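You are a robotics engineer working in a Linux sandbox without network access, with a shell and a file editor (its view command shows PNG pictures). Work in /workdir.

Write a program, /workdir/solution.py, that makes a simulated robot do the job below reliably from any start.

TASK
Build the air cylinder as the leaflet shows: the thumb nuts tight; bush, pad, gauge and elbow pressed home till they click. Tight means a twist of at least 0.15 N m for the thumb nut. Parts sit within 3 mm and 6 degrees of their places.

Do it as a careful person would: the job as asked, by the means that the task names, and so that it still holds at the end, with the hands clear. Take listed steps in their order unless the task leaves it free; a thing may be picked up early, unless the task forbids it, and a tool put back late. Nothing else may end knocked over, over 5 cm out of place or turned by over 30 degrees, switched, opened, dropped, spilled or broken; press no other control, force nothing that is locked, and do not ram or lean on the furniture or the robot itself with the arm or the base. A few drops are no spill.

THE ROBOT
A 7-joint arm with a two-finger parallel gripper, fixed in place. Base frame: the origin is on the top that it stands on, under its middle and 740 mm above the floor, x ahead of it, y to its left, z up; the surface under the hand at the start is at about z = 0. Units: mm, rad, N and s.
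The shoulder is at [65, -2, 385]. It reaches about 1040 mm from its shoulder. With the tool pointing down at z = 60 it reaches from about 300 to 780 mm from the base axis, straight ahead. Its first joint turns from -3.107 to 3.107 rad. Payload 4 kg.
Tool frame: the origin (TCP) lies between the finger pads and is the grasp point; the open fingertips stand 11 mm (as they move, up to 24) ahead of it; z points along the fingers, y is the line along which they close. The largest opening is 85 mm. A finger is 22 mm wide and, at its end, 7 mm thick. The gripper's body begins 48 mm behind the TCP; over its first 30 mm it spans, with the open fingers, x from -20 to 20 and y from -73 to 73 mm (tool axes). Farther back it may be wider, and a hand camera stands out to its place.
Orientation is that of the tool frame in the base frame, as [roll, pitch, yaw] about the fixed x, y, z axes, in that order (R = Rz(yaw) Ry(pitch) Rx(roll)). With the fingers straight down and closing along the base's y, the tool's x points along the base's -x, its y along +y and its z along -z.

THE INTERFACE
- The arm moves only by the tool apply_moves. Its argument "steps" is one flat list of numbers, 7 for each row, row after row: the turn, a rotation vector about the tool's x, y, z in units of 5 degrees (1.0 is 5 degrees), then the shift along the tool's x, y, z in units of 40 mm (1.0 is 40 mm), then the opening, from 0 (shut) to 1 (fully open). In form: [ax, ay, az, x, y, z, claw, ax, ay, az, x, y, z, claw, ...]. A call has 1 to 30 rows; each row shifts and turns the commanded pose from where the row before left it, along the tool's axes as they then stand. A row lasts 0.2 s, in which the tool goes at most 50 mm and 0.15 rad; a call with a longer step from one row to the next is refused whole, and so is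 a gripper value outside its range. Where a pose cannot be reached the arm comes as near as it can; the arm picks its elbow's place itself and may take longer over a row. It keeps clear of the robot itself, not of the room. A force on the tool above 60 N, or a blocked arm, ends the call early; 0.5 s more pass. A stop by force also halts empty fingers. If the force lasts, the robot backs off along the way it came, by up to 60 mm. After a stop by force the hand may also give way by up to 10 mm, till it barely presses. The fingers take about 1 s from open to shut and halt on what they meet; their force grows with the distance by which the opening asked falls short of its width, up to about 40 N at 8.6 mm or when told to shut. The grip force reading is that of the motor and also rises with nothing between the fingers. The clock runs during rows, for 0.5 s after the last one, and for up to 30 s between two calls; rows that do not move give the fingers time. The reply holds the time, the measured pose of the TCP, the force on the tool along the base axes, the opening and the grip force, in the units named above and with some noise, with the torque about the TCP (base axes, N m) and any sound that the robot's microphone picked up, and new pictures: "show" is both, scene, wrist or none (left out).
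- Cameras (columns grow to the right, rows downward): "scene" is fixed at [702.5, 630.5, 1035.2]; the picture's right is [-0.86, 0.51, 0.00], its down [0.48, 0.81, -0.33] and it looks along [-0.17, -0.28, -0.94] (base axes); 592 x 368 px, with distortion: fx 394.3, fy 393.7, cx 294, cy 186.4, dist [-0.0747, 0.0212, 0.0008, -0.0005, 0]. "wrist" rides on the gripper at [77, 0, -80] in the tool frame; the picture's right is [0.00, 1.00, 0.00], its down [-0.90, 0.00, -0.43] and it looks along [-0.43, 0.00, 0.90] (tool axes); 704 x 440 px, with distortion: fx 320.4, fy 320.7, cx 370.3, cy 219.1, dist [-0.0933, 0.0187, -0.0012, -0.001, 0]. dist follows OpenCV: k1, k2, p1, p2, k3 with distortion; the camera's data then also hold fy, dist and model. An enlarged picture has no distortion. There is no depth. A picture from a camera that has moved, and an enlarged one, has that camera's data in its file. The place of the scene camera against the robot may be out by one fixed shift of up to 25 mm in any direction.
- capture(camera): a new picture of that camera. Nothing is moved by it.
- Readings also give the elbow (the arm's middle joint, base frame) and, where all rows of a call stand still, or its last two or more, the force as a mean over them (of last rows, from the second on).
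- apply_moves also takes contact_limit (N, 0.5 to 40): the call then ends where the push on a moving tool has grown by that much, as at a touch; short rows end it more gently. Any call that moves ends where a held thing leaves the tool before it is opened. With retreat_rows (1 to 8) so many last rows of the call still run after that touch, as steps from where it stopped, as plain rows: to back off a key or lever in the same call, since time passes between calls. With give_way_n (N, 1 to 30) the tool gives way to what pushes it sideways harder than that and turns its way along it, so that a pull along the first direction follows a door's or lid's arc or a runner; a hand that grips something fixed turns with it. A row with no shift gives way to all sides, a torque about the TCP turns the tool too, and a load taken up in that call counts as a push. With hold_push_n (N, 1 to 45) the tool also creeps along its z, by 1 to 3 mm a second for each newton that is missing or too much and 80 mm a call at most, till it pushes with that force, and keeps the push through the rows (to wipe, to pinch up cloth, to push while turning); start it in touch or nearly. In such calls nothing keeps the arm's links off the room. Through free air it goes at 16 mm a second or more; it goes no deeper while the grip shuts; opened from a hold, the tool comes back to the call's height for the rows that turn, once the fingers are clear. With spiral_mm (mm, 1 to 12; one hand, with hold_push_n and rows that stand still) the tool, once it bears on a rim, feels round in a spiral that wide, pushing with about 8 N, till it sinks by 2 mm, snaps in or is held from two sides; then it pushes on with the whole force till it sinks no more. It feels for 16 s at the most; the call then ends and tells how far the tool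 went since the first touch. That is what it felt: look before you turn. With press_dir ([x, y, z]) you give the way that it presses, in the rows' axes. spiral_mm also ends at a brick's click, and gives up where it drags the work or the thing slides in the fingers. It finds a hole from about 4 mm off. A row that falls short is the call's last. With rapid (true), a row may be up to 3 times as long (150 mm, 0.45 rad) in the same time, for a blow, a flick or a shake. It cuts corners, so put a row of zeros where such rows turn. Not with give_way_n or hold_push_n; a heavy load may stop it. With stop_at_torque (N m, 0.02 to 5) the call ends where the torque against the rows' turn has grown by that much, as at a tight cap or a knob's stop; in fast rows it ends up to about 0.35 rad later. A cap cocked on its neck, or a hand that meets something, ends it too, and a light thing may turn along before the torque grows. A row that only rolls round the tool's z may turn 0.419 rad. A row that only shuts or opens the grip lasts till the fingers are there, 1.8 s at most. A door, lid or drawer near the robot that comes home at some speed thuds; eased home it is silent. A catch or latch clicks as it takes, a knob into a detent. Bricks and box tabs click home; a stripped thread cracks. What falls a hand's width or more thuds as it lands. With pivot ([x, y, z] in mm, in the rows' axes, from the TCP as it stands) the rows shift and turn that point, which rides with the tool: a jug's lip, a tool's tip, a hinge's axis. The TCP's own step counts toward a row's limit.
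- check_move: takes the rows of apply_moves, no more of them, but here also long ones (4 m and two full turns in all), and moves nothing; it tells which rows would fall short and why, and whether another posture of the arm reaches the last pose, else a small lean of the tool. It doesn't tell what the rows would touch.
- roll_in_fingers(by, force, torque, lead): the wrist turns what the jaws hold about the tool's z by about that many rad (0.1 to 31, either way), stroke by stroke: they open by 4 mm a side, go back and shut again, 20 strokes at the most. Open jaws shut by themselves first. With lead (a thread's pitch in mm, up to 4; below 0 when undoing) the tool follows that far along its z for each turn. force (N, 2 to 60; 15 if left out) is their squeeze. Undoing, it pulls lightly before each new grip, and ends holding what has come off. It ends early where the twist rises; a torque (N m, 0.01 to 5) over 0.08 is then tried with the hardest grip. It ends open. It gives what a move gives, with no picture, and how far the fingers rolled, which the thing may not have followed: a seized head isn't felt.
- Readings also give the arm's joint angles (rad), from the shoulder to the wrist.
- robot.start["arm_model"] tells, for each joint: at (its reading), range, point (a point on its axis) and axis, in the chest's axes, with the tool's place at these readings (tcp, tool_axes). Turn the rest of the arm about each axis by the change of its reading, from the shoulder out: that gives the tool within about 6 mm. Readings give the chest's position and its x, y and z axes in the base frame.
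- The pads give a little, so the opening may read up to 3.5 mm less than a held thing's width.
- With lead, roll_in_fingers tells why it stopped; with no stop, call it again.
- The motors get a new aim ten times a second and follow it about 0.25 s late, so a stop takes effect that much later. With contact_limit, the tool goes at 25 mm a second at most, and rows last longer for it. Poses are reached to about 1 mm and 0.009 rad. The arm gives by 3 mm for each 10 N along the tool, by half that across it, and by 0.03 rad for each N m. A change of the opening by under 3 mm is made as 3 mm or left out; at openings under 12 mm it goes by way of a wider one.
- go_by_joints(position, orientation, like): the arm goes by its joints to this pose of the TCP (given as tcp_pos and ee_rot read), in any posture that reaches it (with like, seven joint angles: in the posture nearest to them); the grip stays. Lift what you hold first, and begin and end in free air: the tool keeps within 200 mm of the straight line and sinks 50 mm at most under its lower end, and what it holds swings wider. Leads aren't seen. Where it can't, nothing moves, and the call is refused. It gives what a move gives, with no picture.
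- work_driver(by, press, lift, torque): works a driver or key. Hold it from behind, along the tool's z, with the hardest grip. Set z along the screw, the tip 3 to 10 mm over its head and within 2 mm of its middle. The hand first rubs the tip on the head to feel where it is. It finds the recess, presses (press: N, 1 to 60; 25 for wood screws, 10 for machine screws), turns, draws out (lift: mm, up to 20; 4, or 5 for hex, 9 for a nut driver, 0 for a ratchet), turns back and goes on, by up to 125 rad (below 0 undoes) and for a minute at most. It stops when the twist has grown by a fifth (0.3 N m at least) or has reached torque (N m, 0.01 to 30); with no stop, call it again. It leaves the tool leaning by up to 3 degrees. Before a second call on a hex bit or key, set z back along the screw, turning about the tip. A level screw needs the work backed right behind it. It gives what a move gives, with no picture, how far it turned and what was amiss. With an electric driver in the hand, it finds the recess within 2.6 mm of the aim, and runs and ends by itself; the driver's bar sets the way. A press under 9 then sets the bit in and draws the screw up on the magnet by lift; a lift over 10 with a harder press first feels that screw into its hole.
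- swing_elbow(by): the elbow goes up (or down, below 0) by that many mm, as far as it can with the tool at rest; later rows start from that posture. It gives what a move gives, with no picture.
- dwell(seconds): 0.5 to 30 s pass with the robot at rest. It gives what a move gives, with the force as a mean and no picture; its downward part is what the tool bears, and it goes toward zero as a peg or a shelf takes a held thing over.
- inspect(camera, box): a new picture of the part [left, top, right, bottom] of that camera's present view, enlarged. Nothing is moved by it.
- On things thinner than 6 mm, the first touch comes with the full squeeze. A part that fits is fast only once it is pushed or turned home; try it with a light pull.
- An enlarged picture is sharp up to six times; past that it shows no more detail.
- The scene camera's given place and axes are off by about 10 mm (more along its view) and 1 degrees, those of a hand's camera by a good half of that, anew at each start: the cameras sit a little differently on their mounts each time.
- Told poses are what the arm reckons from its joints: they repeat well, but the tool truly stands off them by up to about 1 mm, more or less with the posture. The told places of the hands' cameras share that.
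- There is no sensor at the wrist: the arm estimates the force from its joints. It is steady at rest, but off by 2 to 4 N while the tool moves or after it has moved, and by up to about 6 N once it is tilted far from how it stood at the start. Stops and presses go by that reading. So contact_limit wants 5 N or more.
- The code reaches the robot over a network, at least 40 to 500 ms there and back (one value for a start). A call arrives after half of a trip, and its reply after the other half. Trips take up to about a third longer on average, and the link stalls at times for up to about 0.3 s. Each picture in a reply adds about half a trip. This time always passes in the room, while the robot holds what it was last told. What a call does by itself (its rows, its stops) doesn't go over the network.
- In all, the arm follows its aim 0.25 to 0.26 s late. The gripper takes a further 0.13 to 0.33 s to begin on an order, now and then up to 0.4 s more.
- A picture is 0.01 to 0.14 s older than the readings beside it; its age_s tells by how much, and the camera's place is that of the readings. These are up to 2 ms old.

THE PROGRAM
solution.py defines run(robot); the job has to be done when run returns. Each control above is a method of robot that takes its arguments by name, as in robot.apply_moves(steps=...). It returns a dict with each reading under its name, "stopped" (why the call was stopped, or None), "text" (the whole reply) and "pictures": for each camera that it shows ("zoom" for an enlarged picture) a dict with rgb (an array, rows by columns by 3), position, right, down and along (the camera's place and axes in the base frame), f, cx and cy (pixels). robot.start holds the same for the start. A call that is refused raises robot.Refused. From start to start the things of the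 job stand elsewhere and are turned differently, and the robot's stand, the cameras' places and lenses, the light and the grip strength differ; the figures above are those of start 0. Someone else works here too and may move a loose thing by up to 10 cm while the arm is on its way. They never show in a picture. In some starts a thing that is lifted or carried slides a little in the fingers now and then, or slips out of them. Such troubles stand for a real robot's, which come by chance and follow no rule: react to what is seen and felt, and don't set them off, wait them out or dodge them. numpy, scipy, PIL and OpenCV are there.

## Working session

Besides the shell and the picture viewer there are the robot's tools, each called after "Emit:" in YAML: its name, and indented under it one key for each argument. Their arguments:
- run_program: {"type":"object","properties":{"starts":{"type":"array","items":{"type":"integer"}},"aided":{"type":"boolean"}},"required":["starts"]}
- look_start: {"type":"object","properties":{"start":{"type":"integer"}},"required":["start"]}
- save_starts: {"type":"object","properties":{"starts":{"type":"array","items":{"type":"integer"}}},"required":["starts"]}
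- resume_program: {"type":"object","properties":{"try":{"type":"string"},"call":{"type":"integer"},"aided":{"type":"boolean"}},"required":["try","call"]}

Start 0 reads:
clock: 0.0
tcp_pos: [199.8, 414.6, 342.7]
ee_rot: [-3.141, 0.0, -3.142]
wrist_force: [0.0, 0.0, 0.0]
torque: [0.0, 0.0, 0.0]
grip_width: 85.2
finger_force: 0.1
joint angles: [1.19, 0.367, -0.073, 1.618, 0.028, 1.159, 1.873]
elbow: [121.0, 137.1, 777.9]
chest position: [-0.1, -0.1, 384.8]
chest axes: [[1.0, 0.0, 0.0], [0.0, 1.0, 0.0], [0.0, 0.0, 1.0]]
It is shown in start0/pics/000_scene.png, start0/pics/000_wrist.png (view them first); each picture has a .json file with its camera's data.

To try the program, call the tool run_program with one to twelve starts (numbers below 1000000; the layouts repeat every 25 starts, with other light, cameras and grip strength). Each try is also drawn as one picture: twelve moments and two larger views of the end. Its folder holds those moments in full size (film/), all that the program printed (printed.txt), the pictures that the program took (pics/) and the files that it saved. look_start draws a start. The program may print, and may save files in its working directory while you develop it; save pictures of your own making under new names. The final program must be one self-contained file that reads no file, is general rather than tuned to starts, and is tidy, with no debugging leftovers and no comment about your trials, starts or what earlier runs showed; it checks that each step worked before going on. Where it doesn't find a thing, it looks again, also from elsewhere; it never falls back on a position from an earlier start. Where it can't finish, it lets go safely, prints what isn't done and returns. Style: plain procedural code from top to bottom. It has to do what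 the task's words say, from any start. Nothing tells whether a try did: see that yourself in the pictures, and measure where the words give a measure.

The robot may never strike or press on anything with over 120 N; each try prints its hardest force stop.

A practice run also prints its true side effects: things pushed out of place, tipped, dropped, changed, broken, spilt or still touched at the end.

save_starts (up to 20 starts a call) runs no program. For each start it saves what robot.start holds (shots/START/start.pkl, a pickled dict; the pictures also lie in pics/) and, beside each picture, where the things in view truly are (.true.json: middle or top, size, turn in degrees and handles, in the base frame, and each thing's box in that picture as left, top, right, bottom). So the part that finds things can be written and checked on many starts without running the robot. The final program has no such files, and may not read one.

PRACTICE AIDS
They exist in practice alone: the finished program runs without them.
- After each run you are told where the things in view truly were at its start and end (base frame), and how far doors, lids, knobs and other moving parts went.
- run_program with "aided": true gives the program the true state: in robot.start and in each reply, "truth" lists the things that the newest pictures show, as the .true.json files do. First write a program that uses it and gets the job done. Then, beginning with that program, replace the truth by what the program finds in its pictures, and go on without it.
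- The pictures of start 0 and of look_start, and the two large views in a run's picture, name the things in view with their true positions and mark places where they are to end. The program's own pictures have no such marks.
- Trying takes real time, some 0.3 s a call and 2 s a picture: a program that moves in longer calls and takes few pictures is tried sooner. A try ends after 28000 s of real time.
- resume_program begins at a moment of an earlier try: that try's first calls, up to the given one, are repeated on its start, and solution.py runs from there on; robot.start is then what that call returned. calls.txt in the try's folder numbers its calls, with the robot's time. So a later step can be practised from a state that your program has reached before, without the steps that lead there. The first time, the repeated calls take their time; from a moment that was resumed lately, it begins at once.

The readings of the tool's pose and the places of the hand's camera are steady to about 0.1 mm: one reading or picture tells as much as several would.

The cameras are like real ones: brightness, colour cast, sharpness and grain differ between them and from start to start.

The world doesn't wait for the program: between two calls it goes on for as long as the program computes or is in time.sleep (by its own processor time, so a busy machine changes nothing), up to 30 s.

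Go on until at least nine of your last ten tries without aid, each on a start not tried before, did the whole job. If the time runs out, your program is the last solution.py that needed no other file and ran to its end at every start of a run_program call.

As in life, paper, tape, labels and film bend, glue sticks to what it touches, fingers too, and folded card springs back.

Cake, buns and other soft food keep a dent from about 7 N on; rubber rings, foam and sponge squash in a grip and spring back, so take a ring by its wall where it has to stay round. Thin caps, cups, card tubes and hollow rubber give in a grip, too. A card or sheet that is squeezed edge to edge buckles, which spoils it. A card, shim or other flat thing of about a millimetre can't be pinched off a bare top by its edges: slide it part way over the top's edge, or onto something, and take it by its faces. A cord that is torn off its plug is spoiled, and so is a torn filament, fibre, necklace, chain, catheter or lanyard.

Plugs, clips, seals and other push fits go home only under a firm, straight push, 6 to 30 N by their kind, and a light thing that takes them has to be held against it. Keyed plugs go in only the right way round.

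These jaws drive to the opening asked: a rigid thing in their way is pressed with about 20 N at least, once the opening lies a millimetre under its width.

```bash
cd /workdir && ls -laR . | head -50 && cat start0/pics/*.json; nproc; free -g; python3 -V; pip list 2>/dev/null | head -50
```

```text
.:
total 16
drwxr-xr-x  4 agent agent 4096 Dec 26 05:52 .
drwxr-xr-x 22 root  root  4096 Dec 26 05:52 ..
drwxr-xr-x  2 agent agent 4096 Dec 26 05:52 pics
drwxr-xr-x  3 agent agent 4096 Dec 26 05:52 start0

./pics:
total 8
drwxr-xr-x 2 agent agent 4096 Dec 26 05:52 .
drwxr-xr-x 4 agent agent 4096 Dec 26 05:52 ..

./start0:
total 12
drwxr-xr-x 3 agent agent 4096 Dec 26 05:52 .
drwxr-xr-x 4 agent agent 4096 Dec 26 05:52 ..
drwxr-xr-x 2 agent agent 4096 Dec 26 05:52 pics

./start0/pics:
total 708
drwxr-xr-x 2 agent agent   4096 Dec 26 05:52 .
drwxr-xr-x 3 agent agent   4096 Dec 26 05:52 ..
-rw-r--r-- 1 agent agent    274 Jan  1  1970 000_scene.json
-rw-r--r-- 1 agent agent 337011 Jan  1  1970 000_scene.png
-rw-r--r-- 1 agent agent    273 Jan  1  1970 000_wrist.json
-rw-r--r-- 1 agent agent 368089 Jan  1  1970 000_wrist.png
{"position": [702.5, 630.5, 1035.2], "right": [-0.859, 0.5119, 0.0], "down": [0.4831, 0.8107, -0.3307], "along": [-0.1693, -0.2841, -0.9437], "f": 394.3, "cx": 294.0, "cy": 186.4, "fy": 393.7, "dist": [-0.0747, 0.0212, 0.0008, -0.0005, 0], "model": "radial", "age_s": 0.023}{"position": [122.8, 415.1, 422.8], "right": [-0.0002, 1.0, -0.0008], "down": [0.9025, 0.0005, 0.4307], "along": [0.4307, -0.0007, -0.9025], "f": 320.4, "cx": 370.3, "cy": 219.1, "fy": 320.7, "dist": [-0.0933, 0.0187, -0.0012, -0.001, 0], "model": "radial", "age_s": 0.038}2
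               total        used        free      shared  buff/cache   available
Mem:               3           0           3           0           0           3
Swap:              0           0           0
Python 3.13.15
```

View /workdir/start0/pics/000_scene.png

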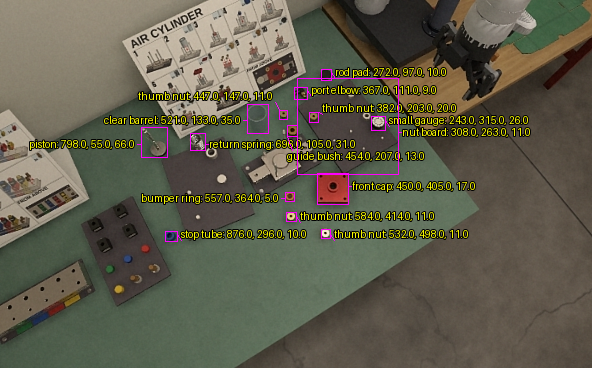

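View /workdir/start0/pics/000_wrist.png

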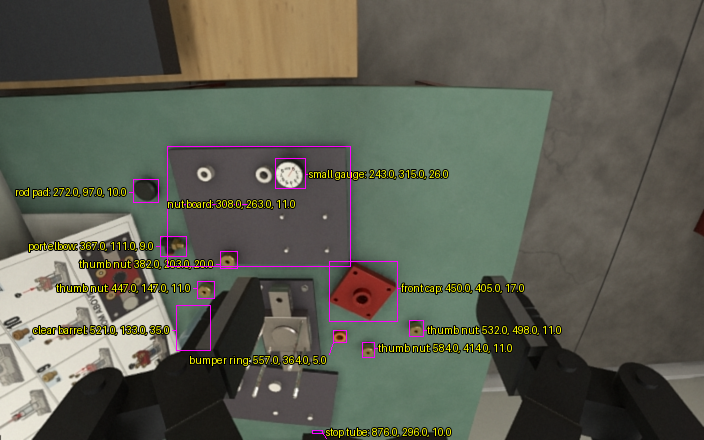

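Emit:
save_starts:
  starts: [0,1,2,3,4,5,6,7,8,9,10,11,12,13,14,15,16,17,18,19]

```text
shots/0: start.pkl, pics/000_scene.true.json, pics/000_wrist.true.json
shots/1: start.pkl, pics/000_scene.true.json, pics/000_wrist.true.json
shots/2: start.pkl, pics/000_scene.true.json, pics/000_wrist.true.json
shots/3: start.pkl, pics/000_scene.true.json, pics/000_wrist.true.json
shots/4: start.pkl, pics/000_scene.true.json, pics/000_wrist.true.json
shots/5: start.pkl, pics/000_scene.true.json, pics/000_wrist.true.json
shots/6: start.pkl, pics/000_scene.true.json, pics/000_wrist.true.json
shots/7: start.pkl, pics/000_scene.true.json, pics/000_wrist.true.json
shots/8: start.pkl, pics/000_scene.true.json, pics/000_wrist.true.json
shots/9: start.pkl, pics/000_scene.true.json, pics/000_wrist.true.json
shots/10: start.pkl, pics/000_scene.true.json, pics/000_wrist.true.json
shots/11: start.pkl, pics/000_scene.true.json, pics/000_wrist.true.json
shots/12: start.pkl, pics/000_scene.true.json, pics/000_wrist.true.json
shots/13: start.pkl, pics/000_scene.true.json, pics/000_wrist.true.json
shots/14: start.pkl, pics/000_scene.true.json, pics/000_wrist.true.json
shots/15: start.pkl, pics/000_scene.true.json, pics/000_wrist.true.json
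shots/16: start.pkl, pics/000_scene.true.json, pics/000_wrist.true.json
shots/17: start.pkl, pics/000_scene.true.json, pics/000_wrist.true.json
shots/18: start.pkl, pics/000_scene.true.json, pics/000_wrist.true.json
shots/19: start.pkl, pics/000_scene.true.json, pics/000_wrist.true.json
```

Emit:
look_start:
  start: 1

```text
clock: 0.0
tcp_pos: [188.0, 419.6, 379.1]
ee_rot: [3.14, 0.0, 3.14]
wrist_force: [0.0, 0.0, 0.0]
torque: [0.0, 0.0, 0.0]
grip_width: 85.2
finger_force: 0.0
joint angles: [1.227, 0.337, -0.063, 1.538, 0.021, 1.267, 1.847]
elbow: [111.9, 128.9, 782.1]
chest position: [-0.0, 0.1, 384.9]
chest axes: [[1.0, -0.0004, 0.0], [0.0004, 1.0, 0.0], [0.0, 0.0, 1.0]]
pictures: runs/002_start1/pics/000_scene.png, runs/002_start1/pics/000_wrist.png
```

```bash
cd /workdir && cat shots/0/pics/000_scene.true.json; echo; cat shots/0/pics/000_wrist.true.json; echo; python3 -c "
import pickle
d=pickle.load(open('shots/0/start.pkl','rb'))
for k,v in d.items():
    if k!='pictures': print(k, v)
print({k:(v if k!='rgb' else v.shape) for k,v in d['pictures']['wrist'].items()})
"; python3 -c "import cv2, scipy, numpy, PIL; print(cv2.__version__, scipy.__version__, numpy.__version__, PIL.__version__)"; python3 -c "import matplotlib"; ls runs shots/0/pics
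```

```text
{"time_s": 0.0, "things": [{"name": "clear barrel", "centre": [521.0, 133.0, 35.0], "size": [54.0, 54.0, 70.0], "yaw": -90.0, "tilt": 0, "foot_top_z": [0.0, 70.0], "box": [247, 104, 268, 133]}, {"name": "piston", "centre": [798.0, 55.0, 66.0], "size": [45.0, 45.0, 131.0], "yaw": -43.0, "tilt": 0, "foot_top_z": [0.0, 131.0], "box": [141, 127, 167, 157]}, {"name": "stop tube", "centre": [876.0, 296.0, 10.0], "size": [25.0, 25.0, 20.0], "yaw": 59.0, "tilt": 0, "foot_top_z": [0.0, 20.0], "box": [165, 231, 177, 241]}, {"name": "bumper ring", "centre": [557.0, 364.0, 5.0], "size": [23.0, 23.0, 10.0], "yaw": 72.0, "tilt": 0, "foot_top_z": [0.0, 10.0], "box": [285, 192, 294, 201]}, {"name": "return spring", "centre": [696.0, 105.0, 31.0], "size": [33.0, 33.0, 43.0], "yaw": -17.0, "tilt": 0, "foot_top_z": [9.0, 52.0], "box": [190, 133, 205, 150]}, {"name": "front cap", "centre": [450.0, 405.0, 17.0], "size": [80.0, 80.0, 34.0], "yaw": -122.0, "tilt": 0, "foot_top_z": [0.0, 34.0], "box": [317, 173, 348, 204]}, {"name": "thumb nut", "centre": [532.0, 498.0, 11.0], "size": [22.0, 22.0, 21.0], "yaw": -58.0, "tilt": 0, "foot_top_z": [0.0, 21.0], "box": [321, 229, 330, 238]}, {"name": "thumb nut", "centre": [584.0, 414.0, 11.0], "size": [22.0, 22.0, 21.0], "yaw": 93.0, "tilt": 0, "foot_top_z": [0.0, 21.0], "box": [286, 212, 296, 221]}, {"name": "thumb nut", "centre": [382.0, 203.0, 20.0], "size": [22.0, 22.0, 21.0], "yaw": -153.0, "tilt": 0, "foot_top_z": [9.0, 30.0], "box": [309, 112, 318, 122]}, {"name": "thumb nut", "centre": [447.0, 147.0, 11.0], "size": [22.0, 22.0, 21.0], "yaw": -96.0, "tilt": 0, "foot_top_z": [0.0, 21.0], "box": [279, 110, 287, 119]}, {"name": "guide bush", "centre": [454.0, 207.0, 13.0], "size": [28.0, 28.0, 25.0], "yaw": 7.0, "tilt": 0, "foot_top_z":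 [0.0, 25.0], "box": [287, 125, 297, 136]}, {"name": "rod pad", "centre": [272.0, 97.0, 10.0], "size": [32.0, 32.0, 20.0], "yaw": 77.0, "tilt": 0, "foot_top_z": [0.0, 20.0], "box": [321, 69, 331, 80]}, {"name": "small gauge", "centre": [243.0, 315.0, 26.0], "size": [36.0, 36.0, 34.0], "yaw": -80.0, "tilt": 0, "foot_top_z": [9.0, 43.0], "box": [371, 116, 385, 130]}, {"name": "port elbow", "centre": [367.0, 111.0, 9.0], "size": [19.0, 27.0, 37.0], "yaw": -49.0, "tilt": 94, "foot_top_z": [-3.0, 21.0], "box": [294, 87, 307, 99]}, {"name": "nut board", "centre": [308.0, 263.0, 11.0], "size": [184.0, 244.0, 21.0], "yaw": 180.0, "tilt": 0, "foot_top_z": [0.0, 21.0], "box": [297, 78, 398, 174]}]}
{"time_s": 0.0, "things": [{"name": "clear barrel", "centre": [521.0, 133.0, 35.0], "size": [54.0, 54.0, 70.0], "yaw": -90.0, "tilt": 0, "foot_top_z": [0.0, 70.0], "box": [176, 305, 210, 350]}, {"name": "piston", "centre": [798.0, 55.0, 66.0], "size": [45.0, 45.0, 131.0], "yaw": -43.0, "tilt": 0, "foot_top_z": [0.0, 131.0]}, {"name": "stop tube", "centre": [876.0, 296.0, 10.0], "size": [25.0, 25.0, 20.0], "yaw": 59.0, "tilt": 0, "foot_top_z": [0.0, 20.0], "box": [312, 430, 322, 433]}, {"name": "bumper ring", "centre": [557.0, 364.0, 5.0], "size": [23.0, 23.0, 10.0], "yaw": 72.0, "tilt": 0, "foot_top_z": [0.0, 10.0], "box": [333, 330, 346, 342]}, {"name": "return spring", "centre": [696.0, 105.0, 31.0], "size": [33.0, 33.0, 43.0], "yaw": -17.0, "tilt": 0, "foot_top_z": [9.0, 52.0]}, {"name": "front cap", "centre": [450.0, 405.0, 17.0], "size": [80.0, 80.0, 34.0], "yaw": -122.0, "tilt": 0, "foot_top_z": [0.0, 34.0], "box": [329, 261, 397, 321]}, {"name": "thumb nut", "centre": [532.0, 498.0, 11.0], "size": [22.0, 22.0, 21.0], "yaw": -58.0, "tilt": 0, "foot_top_z": [0.0, 21.0], "box": [409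, 320, 423, 336]}, {"name": "thumb nut", "centre": [584.0, 414.0, 11.0], "size": [22.0, 22.0, 21.0], "yaw": 93.0, "tilt": 0, "foot_top_z": [0.0, 21.0], "box": [362, 342, 374, 357]}, {"name": "thumb nut", "centre": [382.0, 203.0, 20.0], "size": [22.0, 22.0, 21.0], "yaw": -153.0, "tilt": 0, "foot_top_z": [9.0, 30.0], "box": [220, 251, 237, 268]}, {"name": "thumb nut", "centre": [447.0, 147.0, 11.0], "size": [22.0, 22.0, 21.0], "yaw": -96.0, "tilt": 0, "foot_top_z": [0.0, 21.0], "box": [197, 281, 214, 298]}, {"name": "guide bush", "centre": [454.0, 207.0, 13.0], "size": [28.0, 28.0, 25.0], "yaw": 7.0, "tilt": 0, "foot_top_z": [0.0, 25.0]}, {"name": "rod pad", "centre": [272.0, 97.0, 10.0], "size": [32.0, 32.0, 20.0], "yaw": 77.0, "tilt": 0, "foot_top_z": [0.0, 20.0], "box": [133, 179, 158, 202]}, {"name": "small gauge", "centre": [243.0, 315.0, 26.0], "size": [36.0, 36.0, 34.0], "yaw": -80.0, "tilt": 0, "foot_top_z": [9.0, 43.0], "box": [275, 158, 305, 188]}, {"name": "port elbow", "centre": [367.0, 111.0, 9.0], "size": [19.0, 27.0, 37.0], "yaw": -49.0, "tilt": 94, "foot_top_z": [-3.0, 21.0], "box": [160, 236, 186, 256]}, {"name": "nut board", "centre": [308.0, 263.0, 11.0], "size": [184.0, 244.0, 21.0], "yaw": 180.0, "tilt": 0, "foot_top_z": [0.0, 21.0], "box": [167, 146, 350, 266]}]}
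stopped None
text clock: 0.0
tcp_pos: [199.8, 414.6, 342.7]
ee_rot: [-3.141, 0.0, -3.142]
wrist_force: [0.0, 0.0, 0.0]
torque: [0.0, 0.0, 0.0]
grip_width: 85.2
finger_force: 0.1
joint angles: [1.19, 0.367, -0.073, 1.618, 0.028, 1.159, 1.873]
elbow: [121.0, 137.1, 777.9]
chest position: [-0.1, -0.1, 384.8]
chest axes: [[1.0, 0.0, 0.0], [0.0, 1.0, 0.0], [0.0, 0.0, 1.0]]
clock 0.0
tcp_pos [199.8, 414.6, 342.7]
ee_rot [-3.141, 0.0, -3.142]
wrist_force [0.0, 0.0, 0.0]
torque [0.0, 0.0, 0.0]
grip_width 85.2
finger_force 0.1
joint angles [1.19, 0.367, -0.073, 1.618, 0.028, 1.159, 1.873]
elbow [121.0, 137.1, 777.9]
chest position [-0.1, -0.1, 384.8]
chest axes [[1.0, 0.0, 0.0], [0.0, 1.0, 0.0], [0.0, 0.0, 1.0]]
arm_model {'at': [1.18997, 0.36582, -0.07295, 1.61757, 0.02862, 1.1589, 1.87187], 'range': [[-3.05433, 3.05433], [-2.19911, 2.19911], [-3.05433, 3.05433], [0.03491, 2.53073], [-3.05433, 3.05433], [-2.04204, 2.04204], [-3.05433, 3.05433]], 'point': [[60.0, 0.0, -128.3], [65.0, -2.0, 0.0], [98.9, 65.5, 196.5], [120.8, 137.3, 393.1], [171.4, 321.7, 309.9], [200.1, 414.5, 267.5], [200.0, 414.6, 100.0]], 'axis': [[0.0, 0.0, 1.0], [-0.9283, 0.3717, 0.0], [-0.133, -0.3321, -0.9338], [-0.9512, 0.3076, 0.0261], [-0.272, -0.8752, 0.4001], [-0.9549, 0.2968, -0.0001], [-0.0002, -0.0002, 1.0]], 'slides': [False, False, False, False, False, False, False], 'tcp': [200.0, 414.6, -42.0], 'tool_axes': [[-1.0, 0.0002, -0.0002], [0.0002, 1.0, 0.0002], [0.0002, 0.0002, -1.0]]}
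{'position': array([122.8, 415.1, 422.8]), 'right': array([-2.e-04,  1.e+00, -8.e-04]), 'down': array([9.025e-01, 5.000e-04, 4.307e-01]), 'along': array([ 4.307e-01, -7.000e-04, -9.025e-01]), 'f': 320.4, 'cx': 370.3, 'cy': 219.1, 'fy': 320.7, 'dist': array([-0.0933,  0.0187, -0.0012, -0.001 ,  0.    ]), 'model': 'radial', 'age_s': 0.038, 'rgb': (440, 704, 3)}
4.12.0 1.16.1 2.3.5 12.3.0
runs:
002_start1

shots/0/pics:
000_scene.json
000_scene.png
000_scene.true.json
000_wrist.json
000_wrist.png
000_wrist.true.jsonTraceback (most recent call last):
  File "<string>", line 1, in <module>
    import matplotlib
ModuleNotFoundError: No module named 'matplotlib'
```

View /workdir/runs/002_start1/pics/000_scene.png

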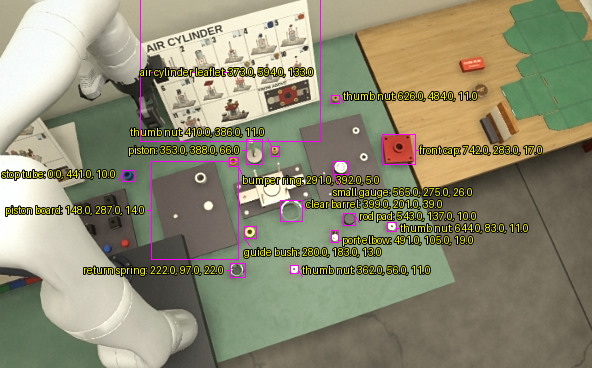

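View /workdir/runs/002_start1/pics/000_wrist.png

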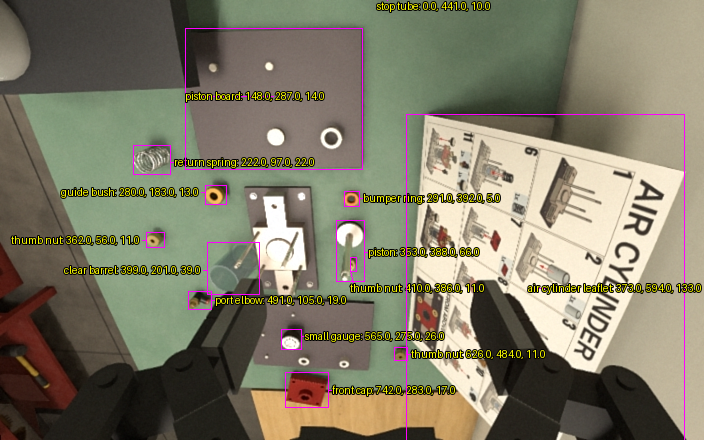

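```bash
cd /workdir && mkdir -p dev && cat > dev/mont.py <<'E'
import sys, cv2, numpy as np
def mont(files, out, cols=2, scale=1.0, label=True):
    ims=[cv2.imread(f) if isinstance(f,str) else f for f in files]
    h=max(i.shape[0] for i in ims); w=max(i.shape[1] for i in ims)
    rows=(len(ims)+cols-1)//cols
    M=np.zeros((rows*h,cols*w,3),np.uint8)
    for k,i in enumerate(ims):
        i=i.copy()
        if label and isinstance(files[k],str): cv2.putText(i,files[k][-32:],(3,12),0,0.4,(0,255,255),1)
        M[k//cols*h:k//cols*h+i.shape[0],k%cols*w:k%cols*w+i.shape[1]]=i
    if scale!=1: M=cv2.resize(M,None,fx=scale,fy=scale,interpolation=cv2.INTER_AREA if scale<1 else cv2.INTER_CUBIC)
    cv2.imwrite(out,M)
if __name__=='__main__':
    mont(sys.argv[4:],sys.argv[1],int(sys.argv[2]),float(sys.argv[3]))
E
python3 dev/mont.py dev/m1.png 3 1 $(for i in 0 1 2 3 4 5 6 7 8 9 10 11; do echo shots/$i/pics/000_scene.png; done)
python3 - <<'E'
import json,pickle
for s in range(20):
    d=pickle.load(open(f'shots/{s}/start.pkl','rb'))
    print('==',s,d['tcp_pos'],d['ee_rot'],d['pictures']['scene']['position'])
    T={}
    for c in('scene','wrist'):
        for t in json.load(open(f'shots/{s}/pics/000_{c}.true.json'))['things']:
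            T[(t['name'],tuple(t['centre']))]=t
    print('; '.join(f"{t['name']} {[int(x) for x in t['centre']]} {'T%d'%t['tilt'] if t.get('tilt') else ''}" for t in T.values()))
E
```

```text
== 0 [199.8, 414.6, 342.7] [-3.141, 0.0, -3.142] [ 702.5  630.5 1035.2]
clear barrel [521, 133, 35] ; piston [798, 55, 66] ; stop tube [876, 296, 10] ; bumper ring [557, 364, 5] ; return spring [696, 105, 31] ; front cap [450, 405, 17] ; thumb nut [532, 498, 11] ; thumb nut [584, 414, 11] ; thumb nut [382, 203, 20] ; thumb nut [447, 147, 11] ; guide bush [454, 207, 13] ; rod pad [272, 97, 10] ; small gauge [243, 315, 26] ; port elbow [367, 111, 9] T94; nut board [308, 263, 11] 
== 1 [188.0, 419.6, 379.1] [3.14, 0.0, 3.14] [ 333.3  -16.9 1114.7]
clear barrel [399, 201, 39] T10; piston [353, 388, 66] ; stop tube [0, 441, 10] ; bumper ring [291, 392, 5] ; return spring [222, 97, 22] ; front cap [742, 283, 17] ; thumb nut [644, 83, 11] ; thumb nut [410, 386, 11] T180; thumb nut [362, 56, 11] ; thumb nut [626, 484, 11] ; guide bush [280, 183, 13] ; rod pad [543, 137, 10] ; small gauge [565, 275, 26] ; port elbow [491, 105, 19] T180; air cylinder leaflet [373, 594, 133] ; piston board [148, 287, 14] 
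== 2 [315.0, 428.6, 346.4] [3.142, 0.0, 3.141] [-450.3  651.   816.1]
clear barrel [503, 32, 35] ; piston [635, 248, 66] ; stop tube [536, 270, 10] ; bumper ring [464, 100, 5] ; return spring [859, 243, 31] ; front cap [210, -8, 18] T3; thumb nut [475, 209, 19] ; thumb nut [372, 153, 20] ; thumb nut [575, 318, 11] ; thumb nut [604, 73, 11] ; guide bush [867, 57, 13] ; rod pad [235, 356, 10] ; small gauge [465, 286, 17] ; port elbow [308, 300, 9] T94
== 3 [543.2, -13.1, 294.7] [-3.141, 0.0, 3.142] [ 366.4 -457.1 1070.9]
clear barrel [322, -164, 44] ; piston [503, 21, 66] ; stop tube [686, -106, 10] ; bumper ring [462, 193, 5] ; return spring [672, -173, 22] ; front cap [631, -364, 28] T7; thumb nut [473, -182, 11] ; thumb nut [445, -289, 11] ; thumb nut [585, -435, 11] ; thumb nut [688, -296, 20] ; guide bush [465, 5, 13] T180; rod pad [591, -513, 10] ; small gauge [857, -358, 17] ; port elbow [841, -226, 19] T180; air cylinder leaflet [753, 81, 133] ; piston board [327, -75, 14] 
== 4 [347.1, 301.8, 356.0] [-3.142, 0.0, -3.141] [ 258.1  -95.2 1034.4]
clear barrel [407, 53, 35] ; piston [256, 206, 75] ; stop tube [218, 455, 10] ; bumper ring [150, 448, 5] ; return spring [439, 432, 22] ; front cap [601, 12, 17] ; thumb nut [481, 192, 11] ; thumb nut [677, 280, 20] ; thumb nut [517, 385, 11] ; thumb nut [557, 106, 11] ; guide bush [351, 322, 21] ; rod pad [572, 433, 10] ; small gauge [744, 343, 17] ; port elbow [704, 213, 18] T86; piston board [198, 287, 14] ; air cylinder leaflet [409, 589, 133] 
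== 5 [336.7, 401.4, 319.0] [3.14, 0.0, 3.141] [ 587.8   49.  1041. ]
clear barrel [188, 376, 44] ; piston [417, 135, 66] ; stop tube [248, 417, 19] ; bumper ring [450, 435, 5] ; return spring [563, 131, 22] ; front cap [668, 401, 26] ; thumb nut [867, 190, 11] ; thumb nut [466, 305, 19] ; thumb nut [639, 297, 11] T90; thumb nut [822, 439, 11] ; guide bush [177, 301, 13] ; rod pad [692, 262, 19] ; small gauge [548, 163, 17] T180; port elbow [510, 437, 19] T180; piston board [283, 324, 14] ; air cylinder leaflet [492, 578, 133] 
== 6 [304.7, 298.3, 372.0] [-3.14, -0.002, 3.138] [ 727.2  460.9 1018.4]
clear barrel [586, 298, 35] ; piston [633, 301, 59] T47; stop tube [564, 106, 10] ; bumper ring [754, 35, 5] ; return spring [598, 45, 22] ; front cap [423, 248, 20] T1; thumb nut [466, 131, 19] ; thumb nut [586, 233, 11] ; thumb nut [314, -14, 11] ; thumb nut [418, 109, 11] T90; guide bush [515, 15, 13] ; rod pad [208, -47, 10] ; small gauge [304, 302, 17] ; port elbow [207, 304, 19] T180; nut board [308, 163, 11] 
== 7 [540.1, 59.0, 298.5] [-3.141, 0.0, -3.141] [ 325.  -339.5 1145.5]
clear barrel [294, -180, 35] ; stop tube [559, -38, 10] ; bumper ring [357, -126, 5] ; return spring [494, -230, 22] ; front cap [376, -283, 17] ; thumb nut [862, -174, 11] ; thumb nut [421, -202, 11] ; thumb nut [556, 55, 11] ; thumb nut [628, -52, 11] ; guide bush [482, 138, 13] ; rod pad [765, -305, 10] ; small gauge [698, -187, 26] ; port elbow [545, -343, 9] T94; air cylinder leaflet [718, 107, 133] ; piston board [313, 69, 14] ; nut board [657, -251, 11] 
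== 8 [495.2, 58.1, 359.9] [3.14, 0.002, 3.14] [ 511.9 -560.  1033. ]
clear barrel [491, -213, 39] T9; piston [621, -58, 66] ; stop tube [484, 111, 10] ; bumper ring [348, -142, 14] ; return spring [421, -12, 31] ; front cap [460, -381, 17] ; thumb nut [939, -227, 11] ; thumb nut [562, -401, 11] ; thumb nut [664, -556, 11] ; thumb nut [690, -74, 11] ; guide bush [378, 77, 22] ; rod pad [761, -127, 10] ; small gauge [674, -173, 17] ; port elbow [576, -294, 9] T94; air cylinder leaflet [780, 44, 133] ; piston board [348, -46, 14] 
== 9 [467.6, -277.0, 362.4] [-3.142, 0.0, 3.141] [ 490.2 -468.2 1081.4]
clear barrel [606, -7, 35] ; piston [474, 74, 66] ; stop tube [300, 20, 19] ; bumper ring [510, -287, 5] ; return spring [439, -194, 22] ; front cap [912, -233, 18] T3; thumb nut [716, -511, 11] ; thumb nut [465, -245, 11] ; thumb nut [607, -93, 11] ; thumb nut [649, -220, 19] ; guide bush [330, 66, 22] ; rod pad [673, -288, 19] ; small gauge [688, -172, 17] ; port elbow [573, -444, 19] T180; piston board [332, -55, 14] 
== 10 [333.5, 256.6, 366.6] [3.142, 0.0, -3.141] [891.5 -78.9 696.5]
clear barrel [39, 400, 40] T14; piston [285, 400, 66] ; stop tube [213, 58, 10] ; bumper ring [160, 224, 14] ; return spring [297, 171, 22] ; front cap [453, 133, 17] ; thumb nut [357, 400, 11] ; thumb nut [547, 477, 11] ; thumb nut [357, 353, 11] ; thumb nut [342, 193, 11] T180; guide bush [157, 384, 22] ; rod pad [607, 217, 19] ; small gauge [429, 402, 17] ; port elbow [302, 242, 17] T94; piston board [141, 293, 14] ; air cylinder leaflet [296, 577, 133] 
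== 11 [446.2, 319.6, 335.7] [-3.141, 0.0, -3.141] [1084.8 -185.9  657.2]
clear barrel [137, 543, 35] ; piston [227, 147, 75] ; stop tube [295, 441, 10] ; bumper ring [197, 377, 10] T40; return spring [501, 316, 30] ; front cap [563, 12, 17] ; thumb nut [382, 120, 11] ; thumb nut [673, 233, 20] ; thumb nut [665, 277, 20] ; thumb nut [451, 440, 11] ; guide bush [495, 177, 13] ; rod pad [506, 104, 10] ; small gauge [394, 164, 17] T180; port elbow [774, 268, 9] T94; air cylinder leaflet [411, 582, 133] ; nut board [633, 299, 11] 
== 12 [182.3, 422.2, 336.9] [-3.141, 0.0, 3.14] [ 489.2   42.3 1025. ]
clear barrel [285, 251, 44] ; piston [469, 187, 66] ; stop tube [176, 381, 19] ; bumper ring [543, 434, 5] ; return spring [239, 380, 31] ; front cap [733, 73, 17] ; thumb nut [564, 327, 19] ; thumb nut [582, 120, 11] ; thumb nut [642, 280, 11] ; thumb nut [606, 401, 11] ; guide bush [473, 385, 13] T180; rod pad [601, 231, 18] ; small gauge [873, 284, 17] ; port elbow [781, 295, 18] T94; solenoid coil [91, 379, 22] ; solenoid coil [91, 317, 22] 
== 13 [-83.1, -452.1, 381.0] [3.142, 0.002, -3.14] [-1.0000e-01 -4.7510e+02  1.0674e+03]
clear barrel [65, -256, 35] ; piston [465, -154, 66] ; stop tube [376, -407, 10] ; bumper ring [424, -375, 5] ; return spring [156, -470, 22] ; front cap [339, -605, 26] ; thumb nut [179, -555, 11] ; thumb nut [269, -826, 11] ; thumb nut [382, -473, 11] ; thumb nut [126, -719, 11] ; guide bush [167, -411, 13] ; rod pad [147, -819, 10] ; small gauge [401, -744, 26] ; port elbow [242, -409, 17] T94
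== 14 [450.9, 91.6, 367.0] [3.142, 0.002, -3.142] [ 451.5 -351.5 1028.3]
clear barrel [387, -59, 44] ; piston [457, 173, 14] T99; stop tube [573, 21, 10] ; bumper ring [518, -69, 10] T31; return spring [370, -233, 22] ; front cap [747, -254, 26] ; thumb nut [579, -322, 11] ; thumb nut [691, -146, 11] ; thumb nut [612, -28, 11] ; thumb nut [621, -96, 11] T180; guide bush [490, -214, 13] ; rod pad [418, -320, 10] ; small gauge [848, -314, 17] ; port elbow [654, -67, 9] T94; solenoid coil [332, 204, 22] ; solenoid coil [289, 160, 22] 
== 15 [486.0, 97.5, 402.9] [3.142, 0.0, -3.141] [ 407.8  563.2 1000.5]
clear barrel [820, -40, 35] ; piston [573, 42, 66] ; stop tube [639, 0, 10] ; bumper ring [462, 290, 5] ; return spring [698, 104, 31] ; front cap [446, 64, 17] ; thumb nut [399, 272, 11] ; thumb nut [604, 334, 11] ; thumb nut [620, 264, 11] ; thumb nut [424, 182, 11] ; guide bush [690, 335, 13] ; rod pad [388, 405, 10] ; small gauge [526, 110, 17] ; port elbow [215, -1, 17] T90; air cylinder leaflet [530, -133, 133] ; nut board [305, 101, 11] 
== 16 [481.0, 205.4, 326.7] [3.141, 0.0, 3.141] [ 648.4   88.5 1014.1]
piston [313, 51, 66] ; bumper ring [324, 421, 5] ; return spring [391, 136, 22] ; front cap [400, 409, 17] ; thumb nut [489, 443, 11] ; thumb nut [592, 229, 20] ; thumb nut [533, 178, 11] ; thumb nut [656, 455, 11] T180; guide bush [479, 308, 21] ; rod pad [769, 215, 10] ; small gauge [762, 403, 17] ; port elbow [599, 286, 18] T94; nut board [642, 287, 11] ; piston board [198, 287, 14] 
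== 17 [460.0, 4.3, 370.4] [-3.141, 0.002, 3.14] [913.   -2.3 861. ]
clear barrel [306, 210, 41] T16; piston [136, 476, 66] ; stop tube [513, 152, 10] ; bumper ring [474, 244, 13] ; return spring [83, 379, 22] ; front cap [524, 357, 18] T2; thumb nut [495, 434, 11] ; thumb nut [425, 367, 11] ; thumb nut [385, 225, 19] ; thumb nut [689, 431, 11] ; guide bush [277, 354, 22] ; rod pad [441, 162, 10] ; small gauge [683, 376, 26] ; port elbow [748, 392, 9] T94
== 18 [543.2, 11.9, 347.5] [-3.141, 0.0, -3.141] [ 698.5 -210.6 1389.3]
clear barrel [375, 391, 40] T14; piston [306, 81, 66] ; stop tube [570, 409, 10] ; bumper ring [499, 284, 10] T37; return spring [547, 46, 22] ; front cap [665, 351, 17] ; thumb nut [751, 48, 11] ; thumb nut [538, 109, 11] ; thumb nut [699, 68, 11] ; thumb nut [566, 341, 11] ; guide bush [479, 358, 13] ; rod pad [774, 275, 19] ; small gauge [833, 56, 17] ; port elbow [866, 397, 9] T94
== 19 [458.2, 37.4, 391.4] [3.142, -0.002, 3.14] [ 559.4 -159.7 1397.4]
clear barrel [348, 91, 44] ; piston [482, 306, 66] ; stop tube [315, 478, 10] ; bumper ring [583, 317, 5] ; return spring [554, 61, 22] ; front cap [697, 275, 26] T9; thumb nut [881, 66, 11] ; thumb nut [564, 116, 11] ; thumb nut [476, 101, 11] ; thumb nut [821, 354, 20] ; guide bush [656, 182, 21] ; rod pad [596, 371, 10] ; small gauge [713, 105, 17] ; port elbow [508, 198, 17] T94; piston board [319, 190, 14] 
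```

View /workdir/dev/m1.png

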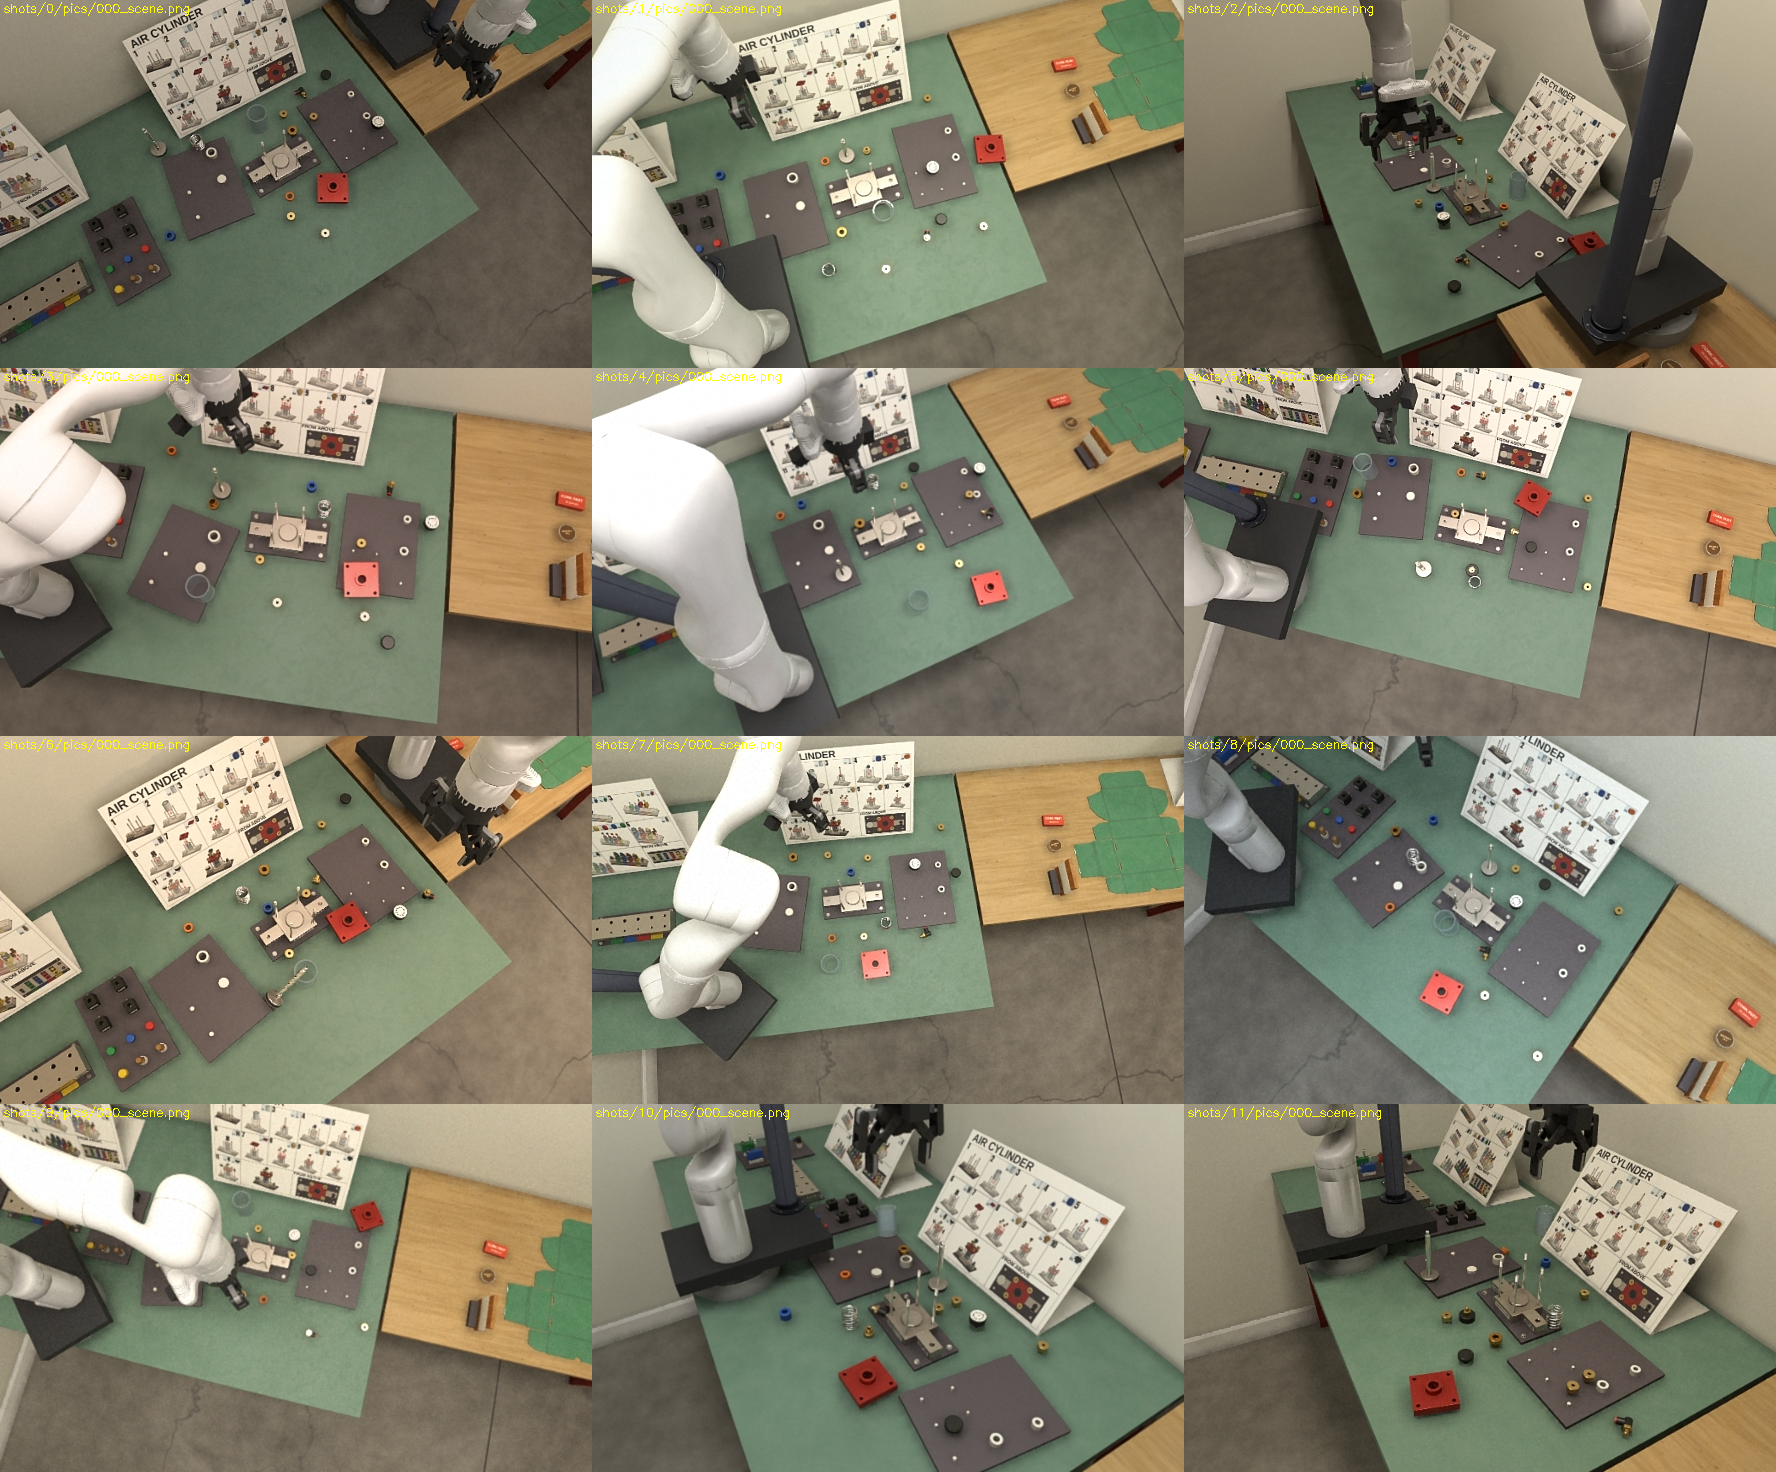

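Emit:
save_starts:
  starts: [20,21,22,23,24]

```text
shots/20: start.pkl, pics/000_scene.true.json, pics/000_wrist.true.json
shots/21: start.pkl, pics/000_scene.true.json, pics/000_wrist.true.json
shots/22: start.pkl, pics/000_scene.true.json, pics/000_wrist.true.json
shots/23: start.pkl, pics/000_scene.true.json, pics/000_wrist.true.json
shots/24: start.pkl, pics/000_scene.true.json, pics/000_wrist.true.json
```

```bash
cd /workdir && cat > solution.py <<'E'
import numpy as np
def run(robot):
    print([a for a in dir(robot) if not a.startswith('_')])
    print(robot.start.keys())
    r=robot.inspect(camera='scene', box=[140,0,325,142])
    print(r['text']); print({k:(v if k!='rgb' else v.shape) for k,v in r['pictures']['zoom'].items()})
    for b in ([400,270,560,370],[400,110,704,300],[400,110,560,210],[400,190,560,290],[520,140,680,240],[520,220,680,320],[220,180,340,300]):
        r=robot.inspect(camera='wrist', box=b)
        print({k:(v if k!='rgb' else v.shape) for k,v in r['pictures']['zoom'].items()})
    print(r['text'])
    print(r.keys())
E
python3 - <<'E'
import json,pickle
for s in range(20,25):
    d=pickle.load(open(f'shots/{s}/start.pkl','rb'))
    print('==',s,d['tcp_pos'],d['ee_rot'],d['pictures']['scene']['position'])
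    T={}
    for c in('scene','wrist'):
        for t in json.load(open(f'shots/{s}/pics/000_{c}.true.json'))['things']:
            T[(t['name'],tuple(t['centre']))]=t
    print('; '.join(f"{t['name']} {[int(x) for x in t['centre']]} {'T%d'%t['tilt'] if t.get('tilt') else ''}" for t in T.values()))
E
python3 dev/mont.py dev/m1.png 3 1 $(for i in 12 13 14 15 16 17 18 19 20 21 22 23 24; do echo shots/$i/pics/000_scene.png; done)
```

```text
== 20 [505.4, 199.8, 294.2] [-3.141, 0.0, 3.138] [ 719.6 -140.1 1358.2]
clear barrel [243, 279, 44] ; piston [414, 430, 66] ; stop tube [385, 101, 19] ; bumper ring [605, 374, 5] ; front cap [749, 288, 27] T3; thumb nut [610, 163, 11] ; thumb nut [557, 161, 11] ; thumb nut [499, 165, 11] ; thumb nut [807, 459, 11] ; rod pad [508, 415, 10] ; small gauge [616, 439, 17] ; port elbow [659, 111, 9] T94; piston board [317, 203, 14] ; nut board [742, 287, 11] ; air cylinder leaflet [551, 590, 133] 
== 21 [458.0, -147.4, 354.3] [3.141, 0.001, 3.141] [ 392.3 -365.6 1130.7]
clear barrel [316, -204, 35] ; piston [591, 3, 17] T96; stop tube [581, -234, 18] ; bumper ring [352, -57, 14] ; return spring [615, -17, 22] ; front cap [442, -260, 17] ; thumb nut [684, -87, 11] ; thumb nut [667, -38, 11] ; thumb nut [577, -412, 11] ; thumb nut [941, -178, 11] ; guide bush [373, 145, 13] ; rod pad [760, -333, 19] ; small gauge [718, -174, 17] ; port elbow [625, -454, 18] T159; piston board [414, -8, 14] 
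== 22 [451.2, 3.0, 395.2] [3.141, 0.0, 3.141] [ 264.6  529.3 1003.7]
clear barrel [665, 152, 40] T11; piston [794, 73, 66] ; stop tube [847, 210, 19] ; bumper ring [580, 462, 5] ; return spring [464, 145, 22] ; front cap [369, 223, 26] ; thumb nut [446, 472, 11] ; thumb nut [516, 392, 11] ; thumb nut [279, 94, 11] ; thumb nut [441, 318, 19] ; guide bush [577, 391, 13] ; rod pad [286, 400, 19] ; small gauge [165, 286, 17] ; port elbow [165, 189, 19] T180; air cylinder leaflet [528, -26, 133] 
== 23 [451.2, 90.1, 350.7] [3.141, 0.002, -3.14] [ 630.6 -110.4 1371.2]
clear barrel [347, 98, 35] ; piston [368, 410, 66] ; stop tube [378, 305, 18] ; bumper ring [449, 378, 5] ; return spring [555, 358, 22] ; front cap [715, 226, 27] T3; thumb nut [542, 424, 11] ; thumb nut [436, 124, 11] ; thumb nut [619, 458, 11] ; thumb nut [529, 169, 11] ; guide bush [558, 236, 21] ; rod pad [783, 50, 10] ; small gauge [810, 324, 17] ; port elbow [807, 219, 9] T94; piston board [248, 287, 14] 
== 24 [528.7, 92.3, 363.6] [3.141, 0.002, 3.141] [259.7  99.6 980.2]
clear barrel [381, 401, 35] ; piston [151, 461, 66] ; stop tube [256, 299, 19] ; bumper ring [284, 428, 5] ; return spring [381, 182, 16] T90; front cap [798, 248, 17] ; thumb nut [699, 324, 20] ; thumb nut [701, 77, 11] ; thumb nut [460, 184, 11] ; thumb nut [695, 428, 11] ; guide bush [296, 247, 22] ; rod pad [447, 76, 10] ; small gauge [493, 342, 17] ; port elbow [526, 441, 18] T159; nut board [642, 287, 11] 
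```

Emit:
run_program:
  starts: [1]
  aided: true

```text
start 1: the program ran to its end; ended at 6 s after 8 calls; force stops 0; side effects: none; picture: runs/004_start1/film.png
truly, at the start (base frame, mm): clear barrel middle [399.0, 201.0, 39.0], turned 48.0 degrees; piston middle [353.0, 388.0, 66.0], turned 167.0 degrees; stop tube middle [0.0, 441.0, 10.0], turned 167.0 degrees; bumper ring middle [291.0, 392.0, 5.0], turned 119.0 degrees; return spring middle [222.0, 97.0, 22.0], turned -86.0 degrees; front cap middle [742.0, 283.0, 17.0], turned 76.0 degrees; thumb nut middle [644.0, 83.0, 11.0], turned -16.0 degrees; thumb nut middle [410.0, 386.0, 11.0], turned 82.0 degrees; thumb nut middle [362.0, 56.0, 11.0], turned 21.0 degrees; thumb nut middle [626.0, 484.0, 11.0], turned -156.0 degrees; guide bush middle [280.0, 183.0, 13.0], turned 14.0 degrees; rod pad middle [543.0, 137.0, 10.0], turned 178.0 degrees; small gauge middle [565.0, 275.0, 26.0], turned 89.0 degrees; port elbow middle [491.0, 105.0, 19.0], turned -27.0 degrees; air cylinder leaflet middle [373.0, 594.0, 133.0], turned 0.0 degrees; piston board middle [148.0, 287.0, 14.0], turned 0.0 degrees
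truly, at the end (base frame, mm): clear barrel middle [399.0, 201.0, 39.0], turned 48.0 degrees; piston middle [353.0, 388.0, 66.0], turned 167.0 degrees; stop tube middle [0.0, 441.0, 10.0], turned 167.0 degrees; bumper ring middle [291.0, 392.0, 5.0], turned 119.0 degrees; return spring middle [222.0, 97.0, 22.0], turned -86.0 degrees; front cap middle [742.0, 283.0, 17.0], turned 76.0 degrees; thumb nut middle [644.0, 83.0, 11.0], turned -16.0 degrees; thumb nut middle [410.0, 386.0, 11.0], turned 82.0 degrees; thumb nut middle [362.0, 56.0, 11.0], turned 21.0 degrees; thumb nut middle [626.0, 484.0, 11.0], turned -156.0 degrees; guide bush middle [280.0, 183.0, 13.0], turned 14.0 degrees; rod pad middle [543.0, 137.0, 10.0], turned 178.0 degrees; small gauge middle [565.0, 275.0, 26.0], turned 89.0 degrees; port elbow middle [491.0, 105.0, 19.0], turned -27.0 degrees; air cylinder leaflet middle [373.0, 594.0, 133.0], turned 0.0 degrees; piston board middle [148.0, 287.0, 14.0], turned 0.0 degrees
['Refused', 'start']
dict_keys(['stopped', 'text', 'clock', 'tcp_pos', 'ee_rot', 'wrist_force', 'torque', 'grip_width', 'finger_force', 'joint angles', 'elbow', 'chest position', 'chest axes', 'truth', 'pictures', 'arm_model'])
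2.54 times; it has an f, cx and cy of its own
{'position': array([ 333.3,  -16.9, 1114.7]), 'right': array([ 0.9502, -0.3115,  0.    ]), 'down': array([-0.2995, -0.9136, -0.2751]), 'along': array([ 0.0857,  0.2614, -0.9614]), 'f': 1052.5, 'cx': 456.2, 'cy': 486.3, 'age_s': 0.094, 'rgb': (373, 592, 3)}
{'position': array([111.2, 419.4, 458.8]), 'right': array([0.0034, 1.    , 0.0025]), 'down': array([ 0.9023, -0.0042,  0.4311]), 'along': array([ 4.312e-01,  9.000e-04, -9.023e-01]), 'f': 1301.1, 'cx': -116.5, 'cy': -207.4, 'age_s': 0.022, 'rgb': (442, 704, 3)}
{'position': array([111.2, 419.4, 458.8]), 'right': array([0.0033, 1.    , 0.0026]), 'down': array([ 0.9023, -0.0041,  0.4311]), 'along': array([ 0.4311,  0.001 , -0.9023]), 'f': 661.4, 'cx': -61.4, 'cy': 251.8, 'age_s': 0.049, 'rgb': (442, 704, 3)}
{'position': array([111.2, 419.4, 458.8]), 'right': array([0.0034, 1.    , 0.0026]), 'down': array([ 0.9023, -0.0042,  0.4312]), 'along': array([ 4.312e-01,  9.000e-04, -9.023e-01]), 'f': 1337.0, 'cx': -124.0, 'cy': 476.9, 'age_s': 0.049, 'rgb': (442, 704, 3)}
{'position': array([111.2, 419.4, 458.8]), 'right': array([0.0033, 1.    , 0.0026]), 'down': array([ 0.9023, -0.0041,  0.4311]), 'along': array([ 0.4311,  0.001 , -0.9023]), 'f': 1345.3, 'cx': -125.2, 'cy': 128.7, 'age_s': 0.046, 'rgb': (442, 704, 3)}
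{'position': array([111.2, 419.4, 458.8]), 'right': array([0.0033, 1.    , 0.0026]), 'down': array([ 0.9023, -0.0041,  0.4311]), 'along': array([ 4.312e-01,  9.000e-04, -9.023e-01]), 'f': 1211.0, 'cx': -578.9, 'cy': 339.3, 'age_s': 0.023, 'rgb': (442, 704, 3)}
{'position': array([111.2, 419.4, 458.8]), 'right': array([0.0034, 1.    , 0.0026]), 'down': array([ 0.9023, -0.0042,  0.4311]), 'along': array([ 4.311e-01,  9.000e-04, -9.023e-01]), 'f': 1199.9, 'cx': -573.3, 'cy': 10.1, 'age_s': 0.02, 'rgb': (442, 704, 3)}
{'position': array([111.2, 419.4, 458.8]), 'right': array([0.0033, 1.    , 0.0026]), 'down': array([ 0.9023, -0.0042,  0.4312]), 'along': array([ 0.4312,  0.001 , -0.9023]), 'f': 1151.4, 'cx': 683.5, 'cy': 142.8, 'age_s': 0.037, 'rgb': (442, 704, 3)}
3.59 times; it has an f, cx and cy of its own
dict_keys(['stopped', 'text', '3.59 times; it has an f, cx and cy of its own', 'truth', 'pictures'])
```

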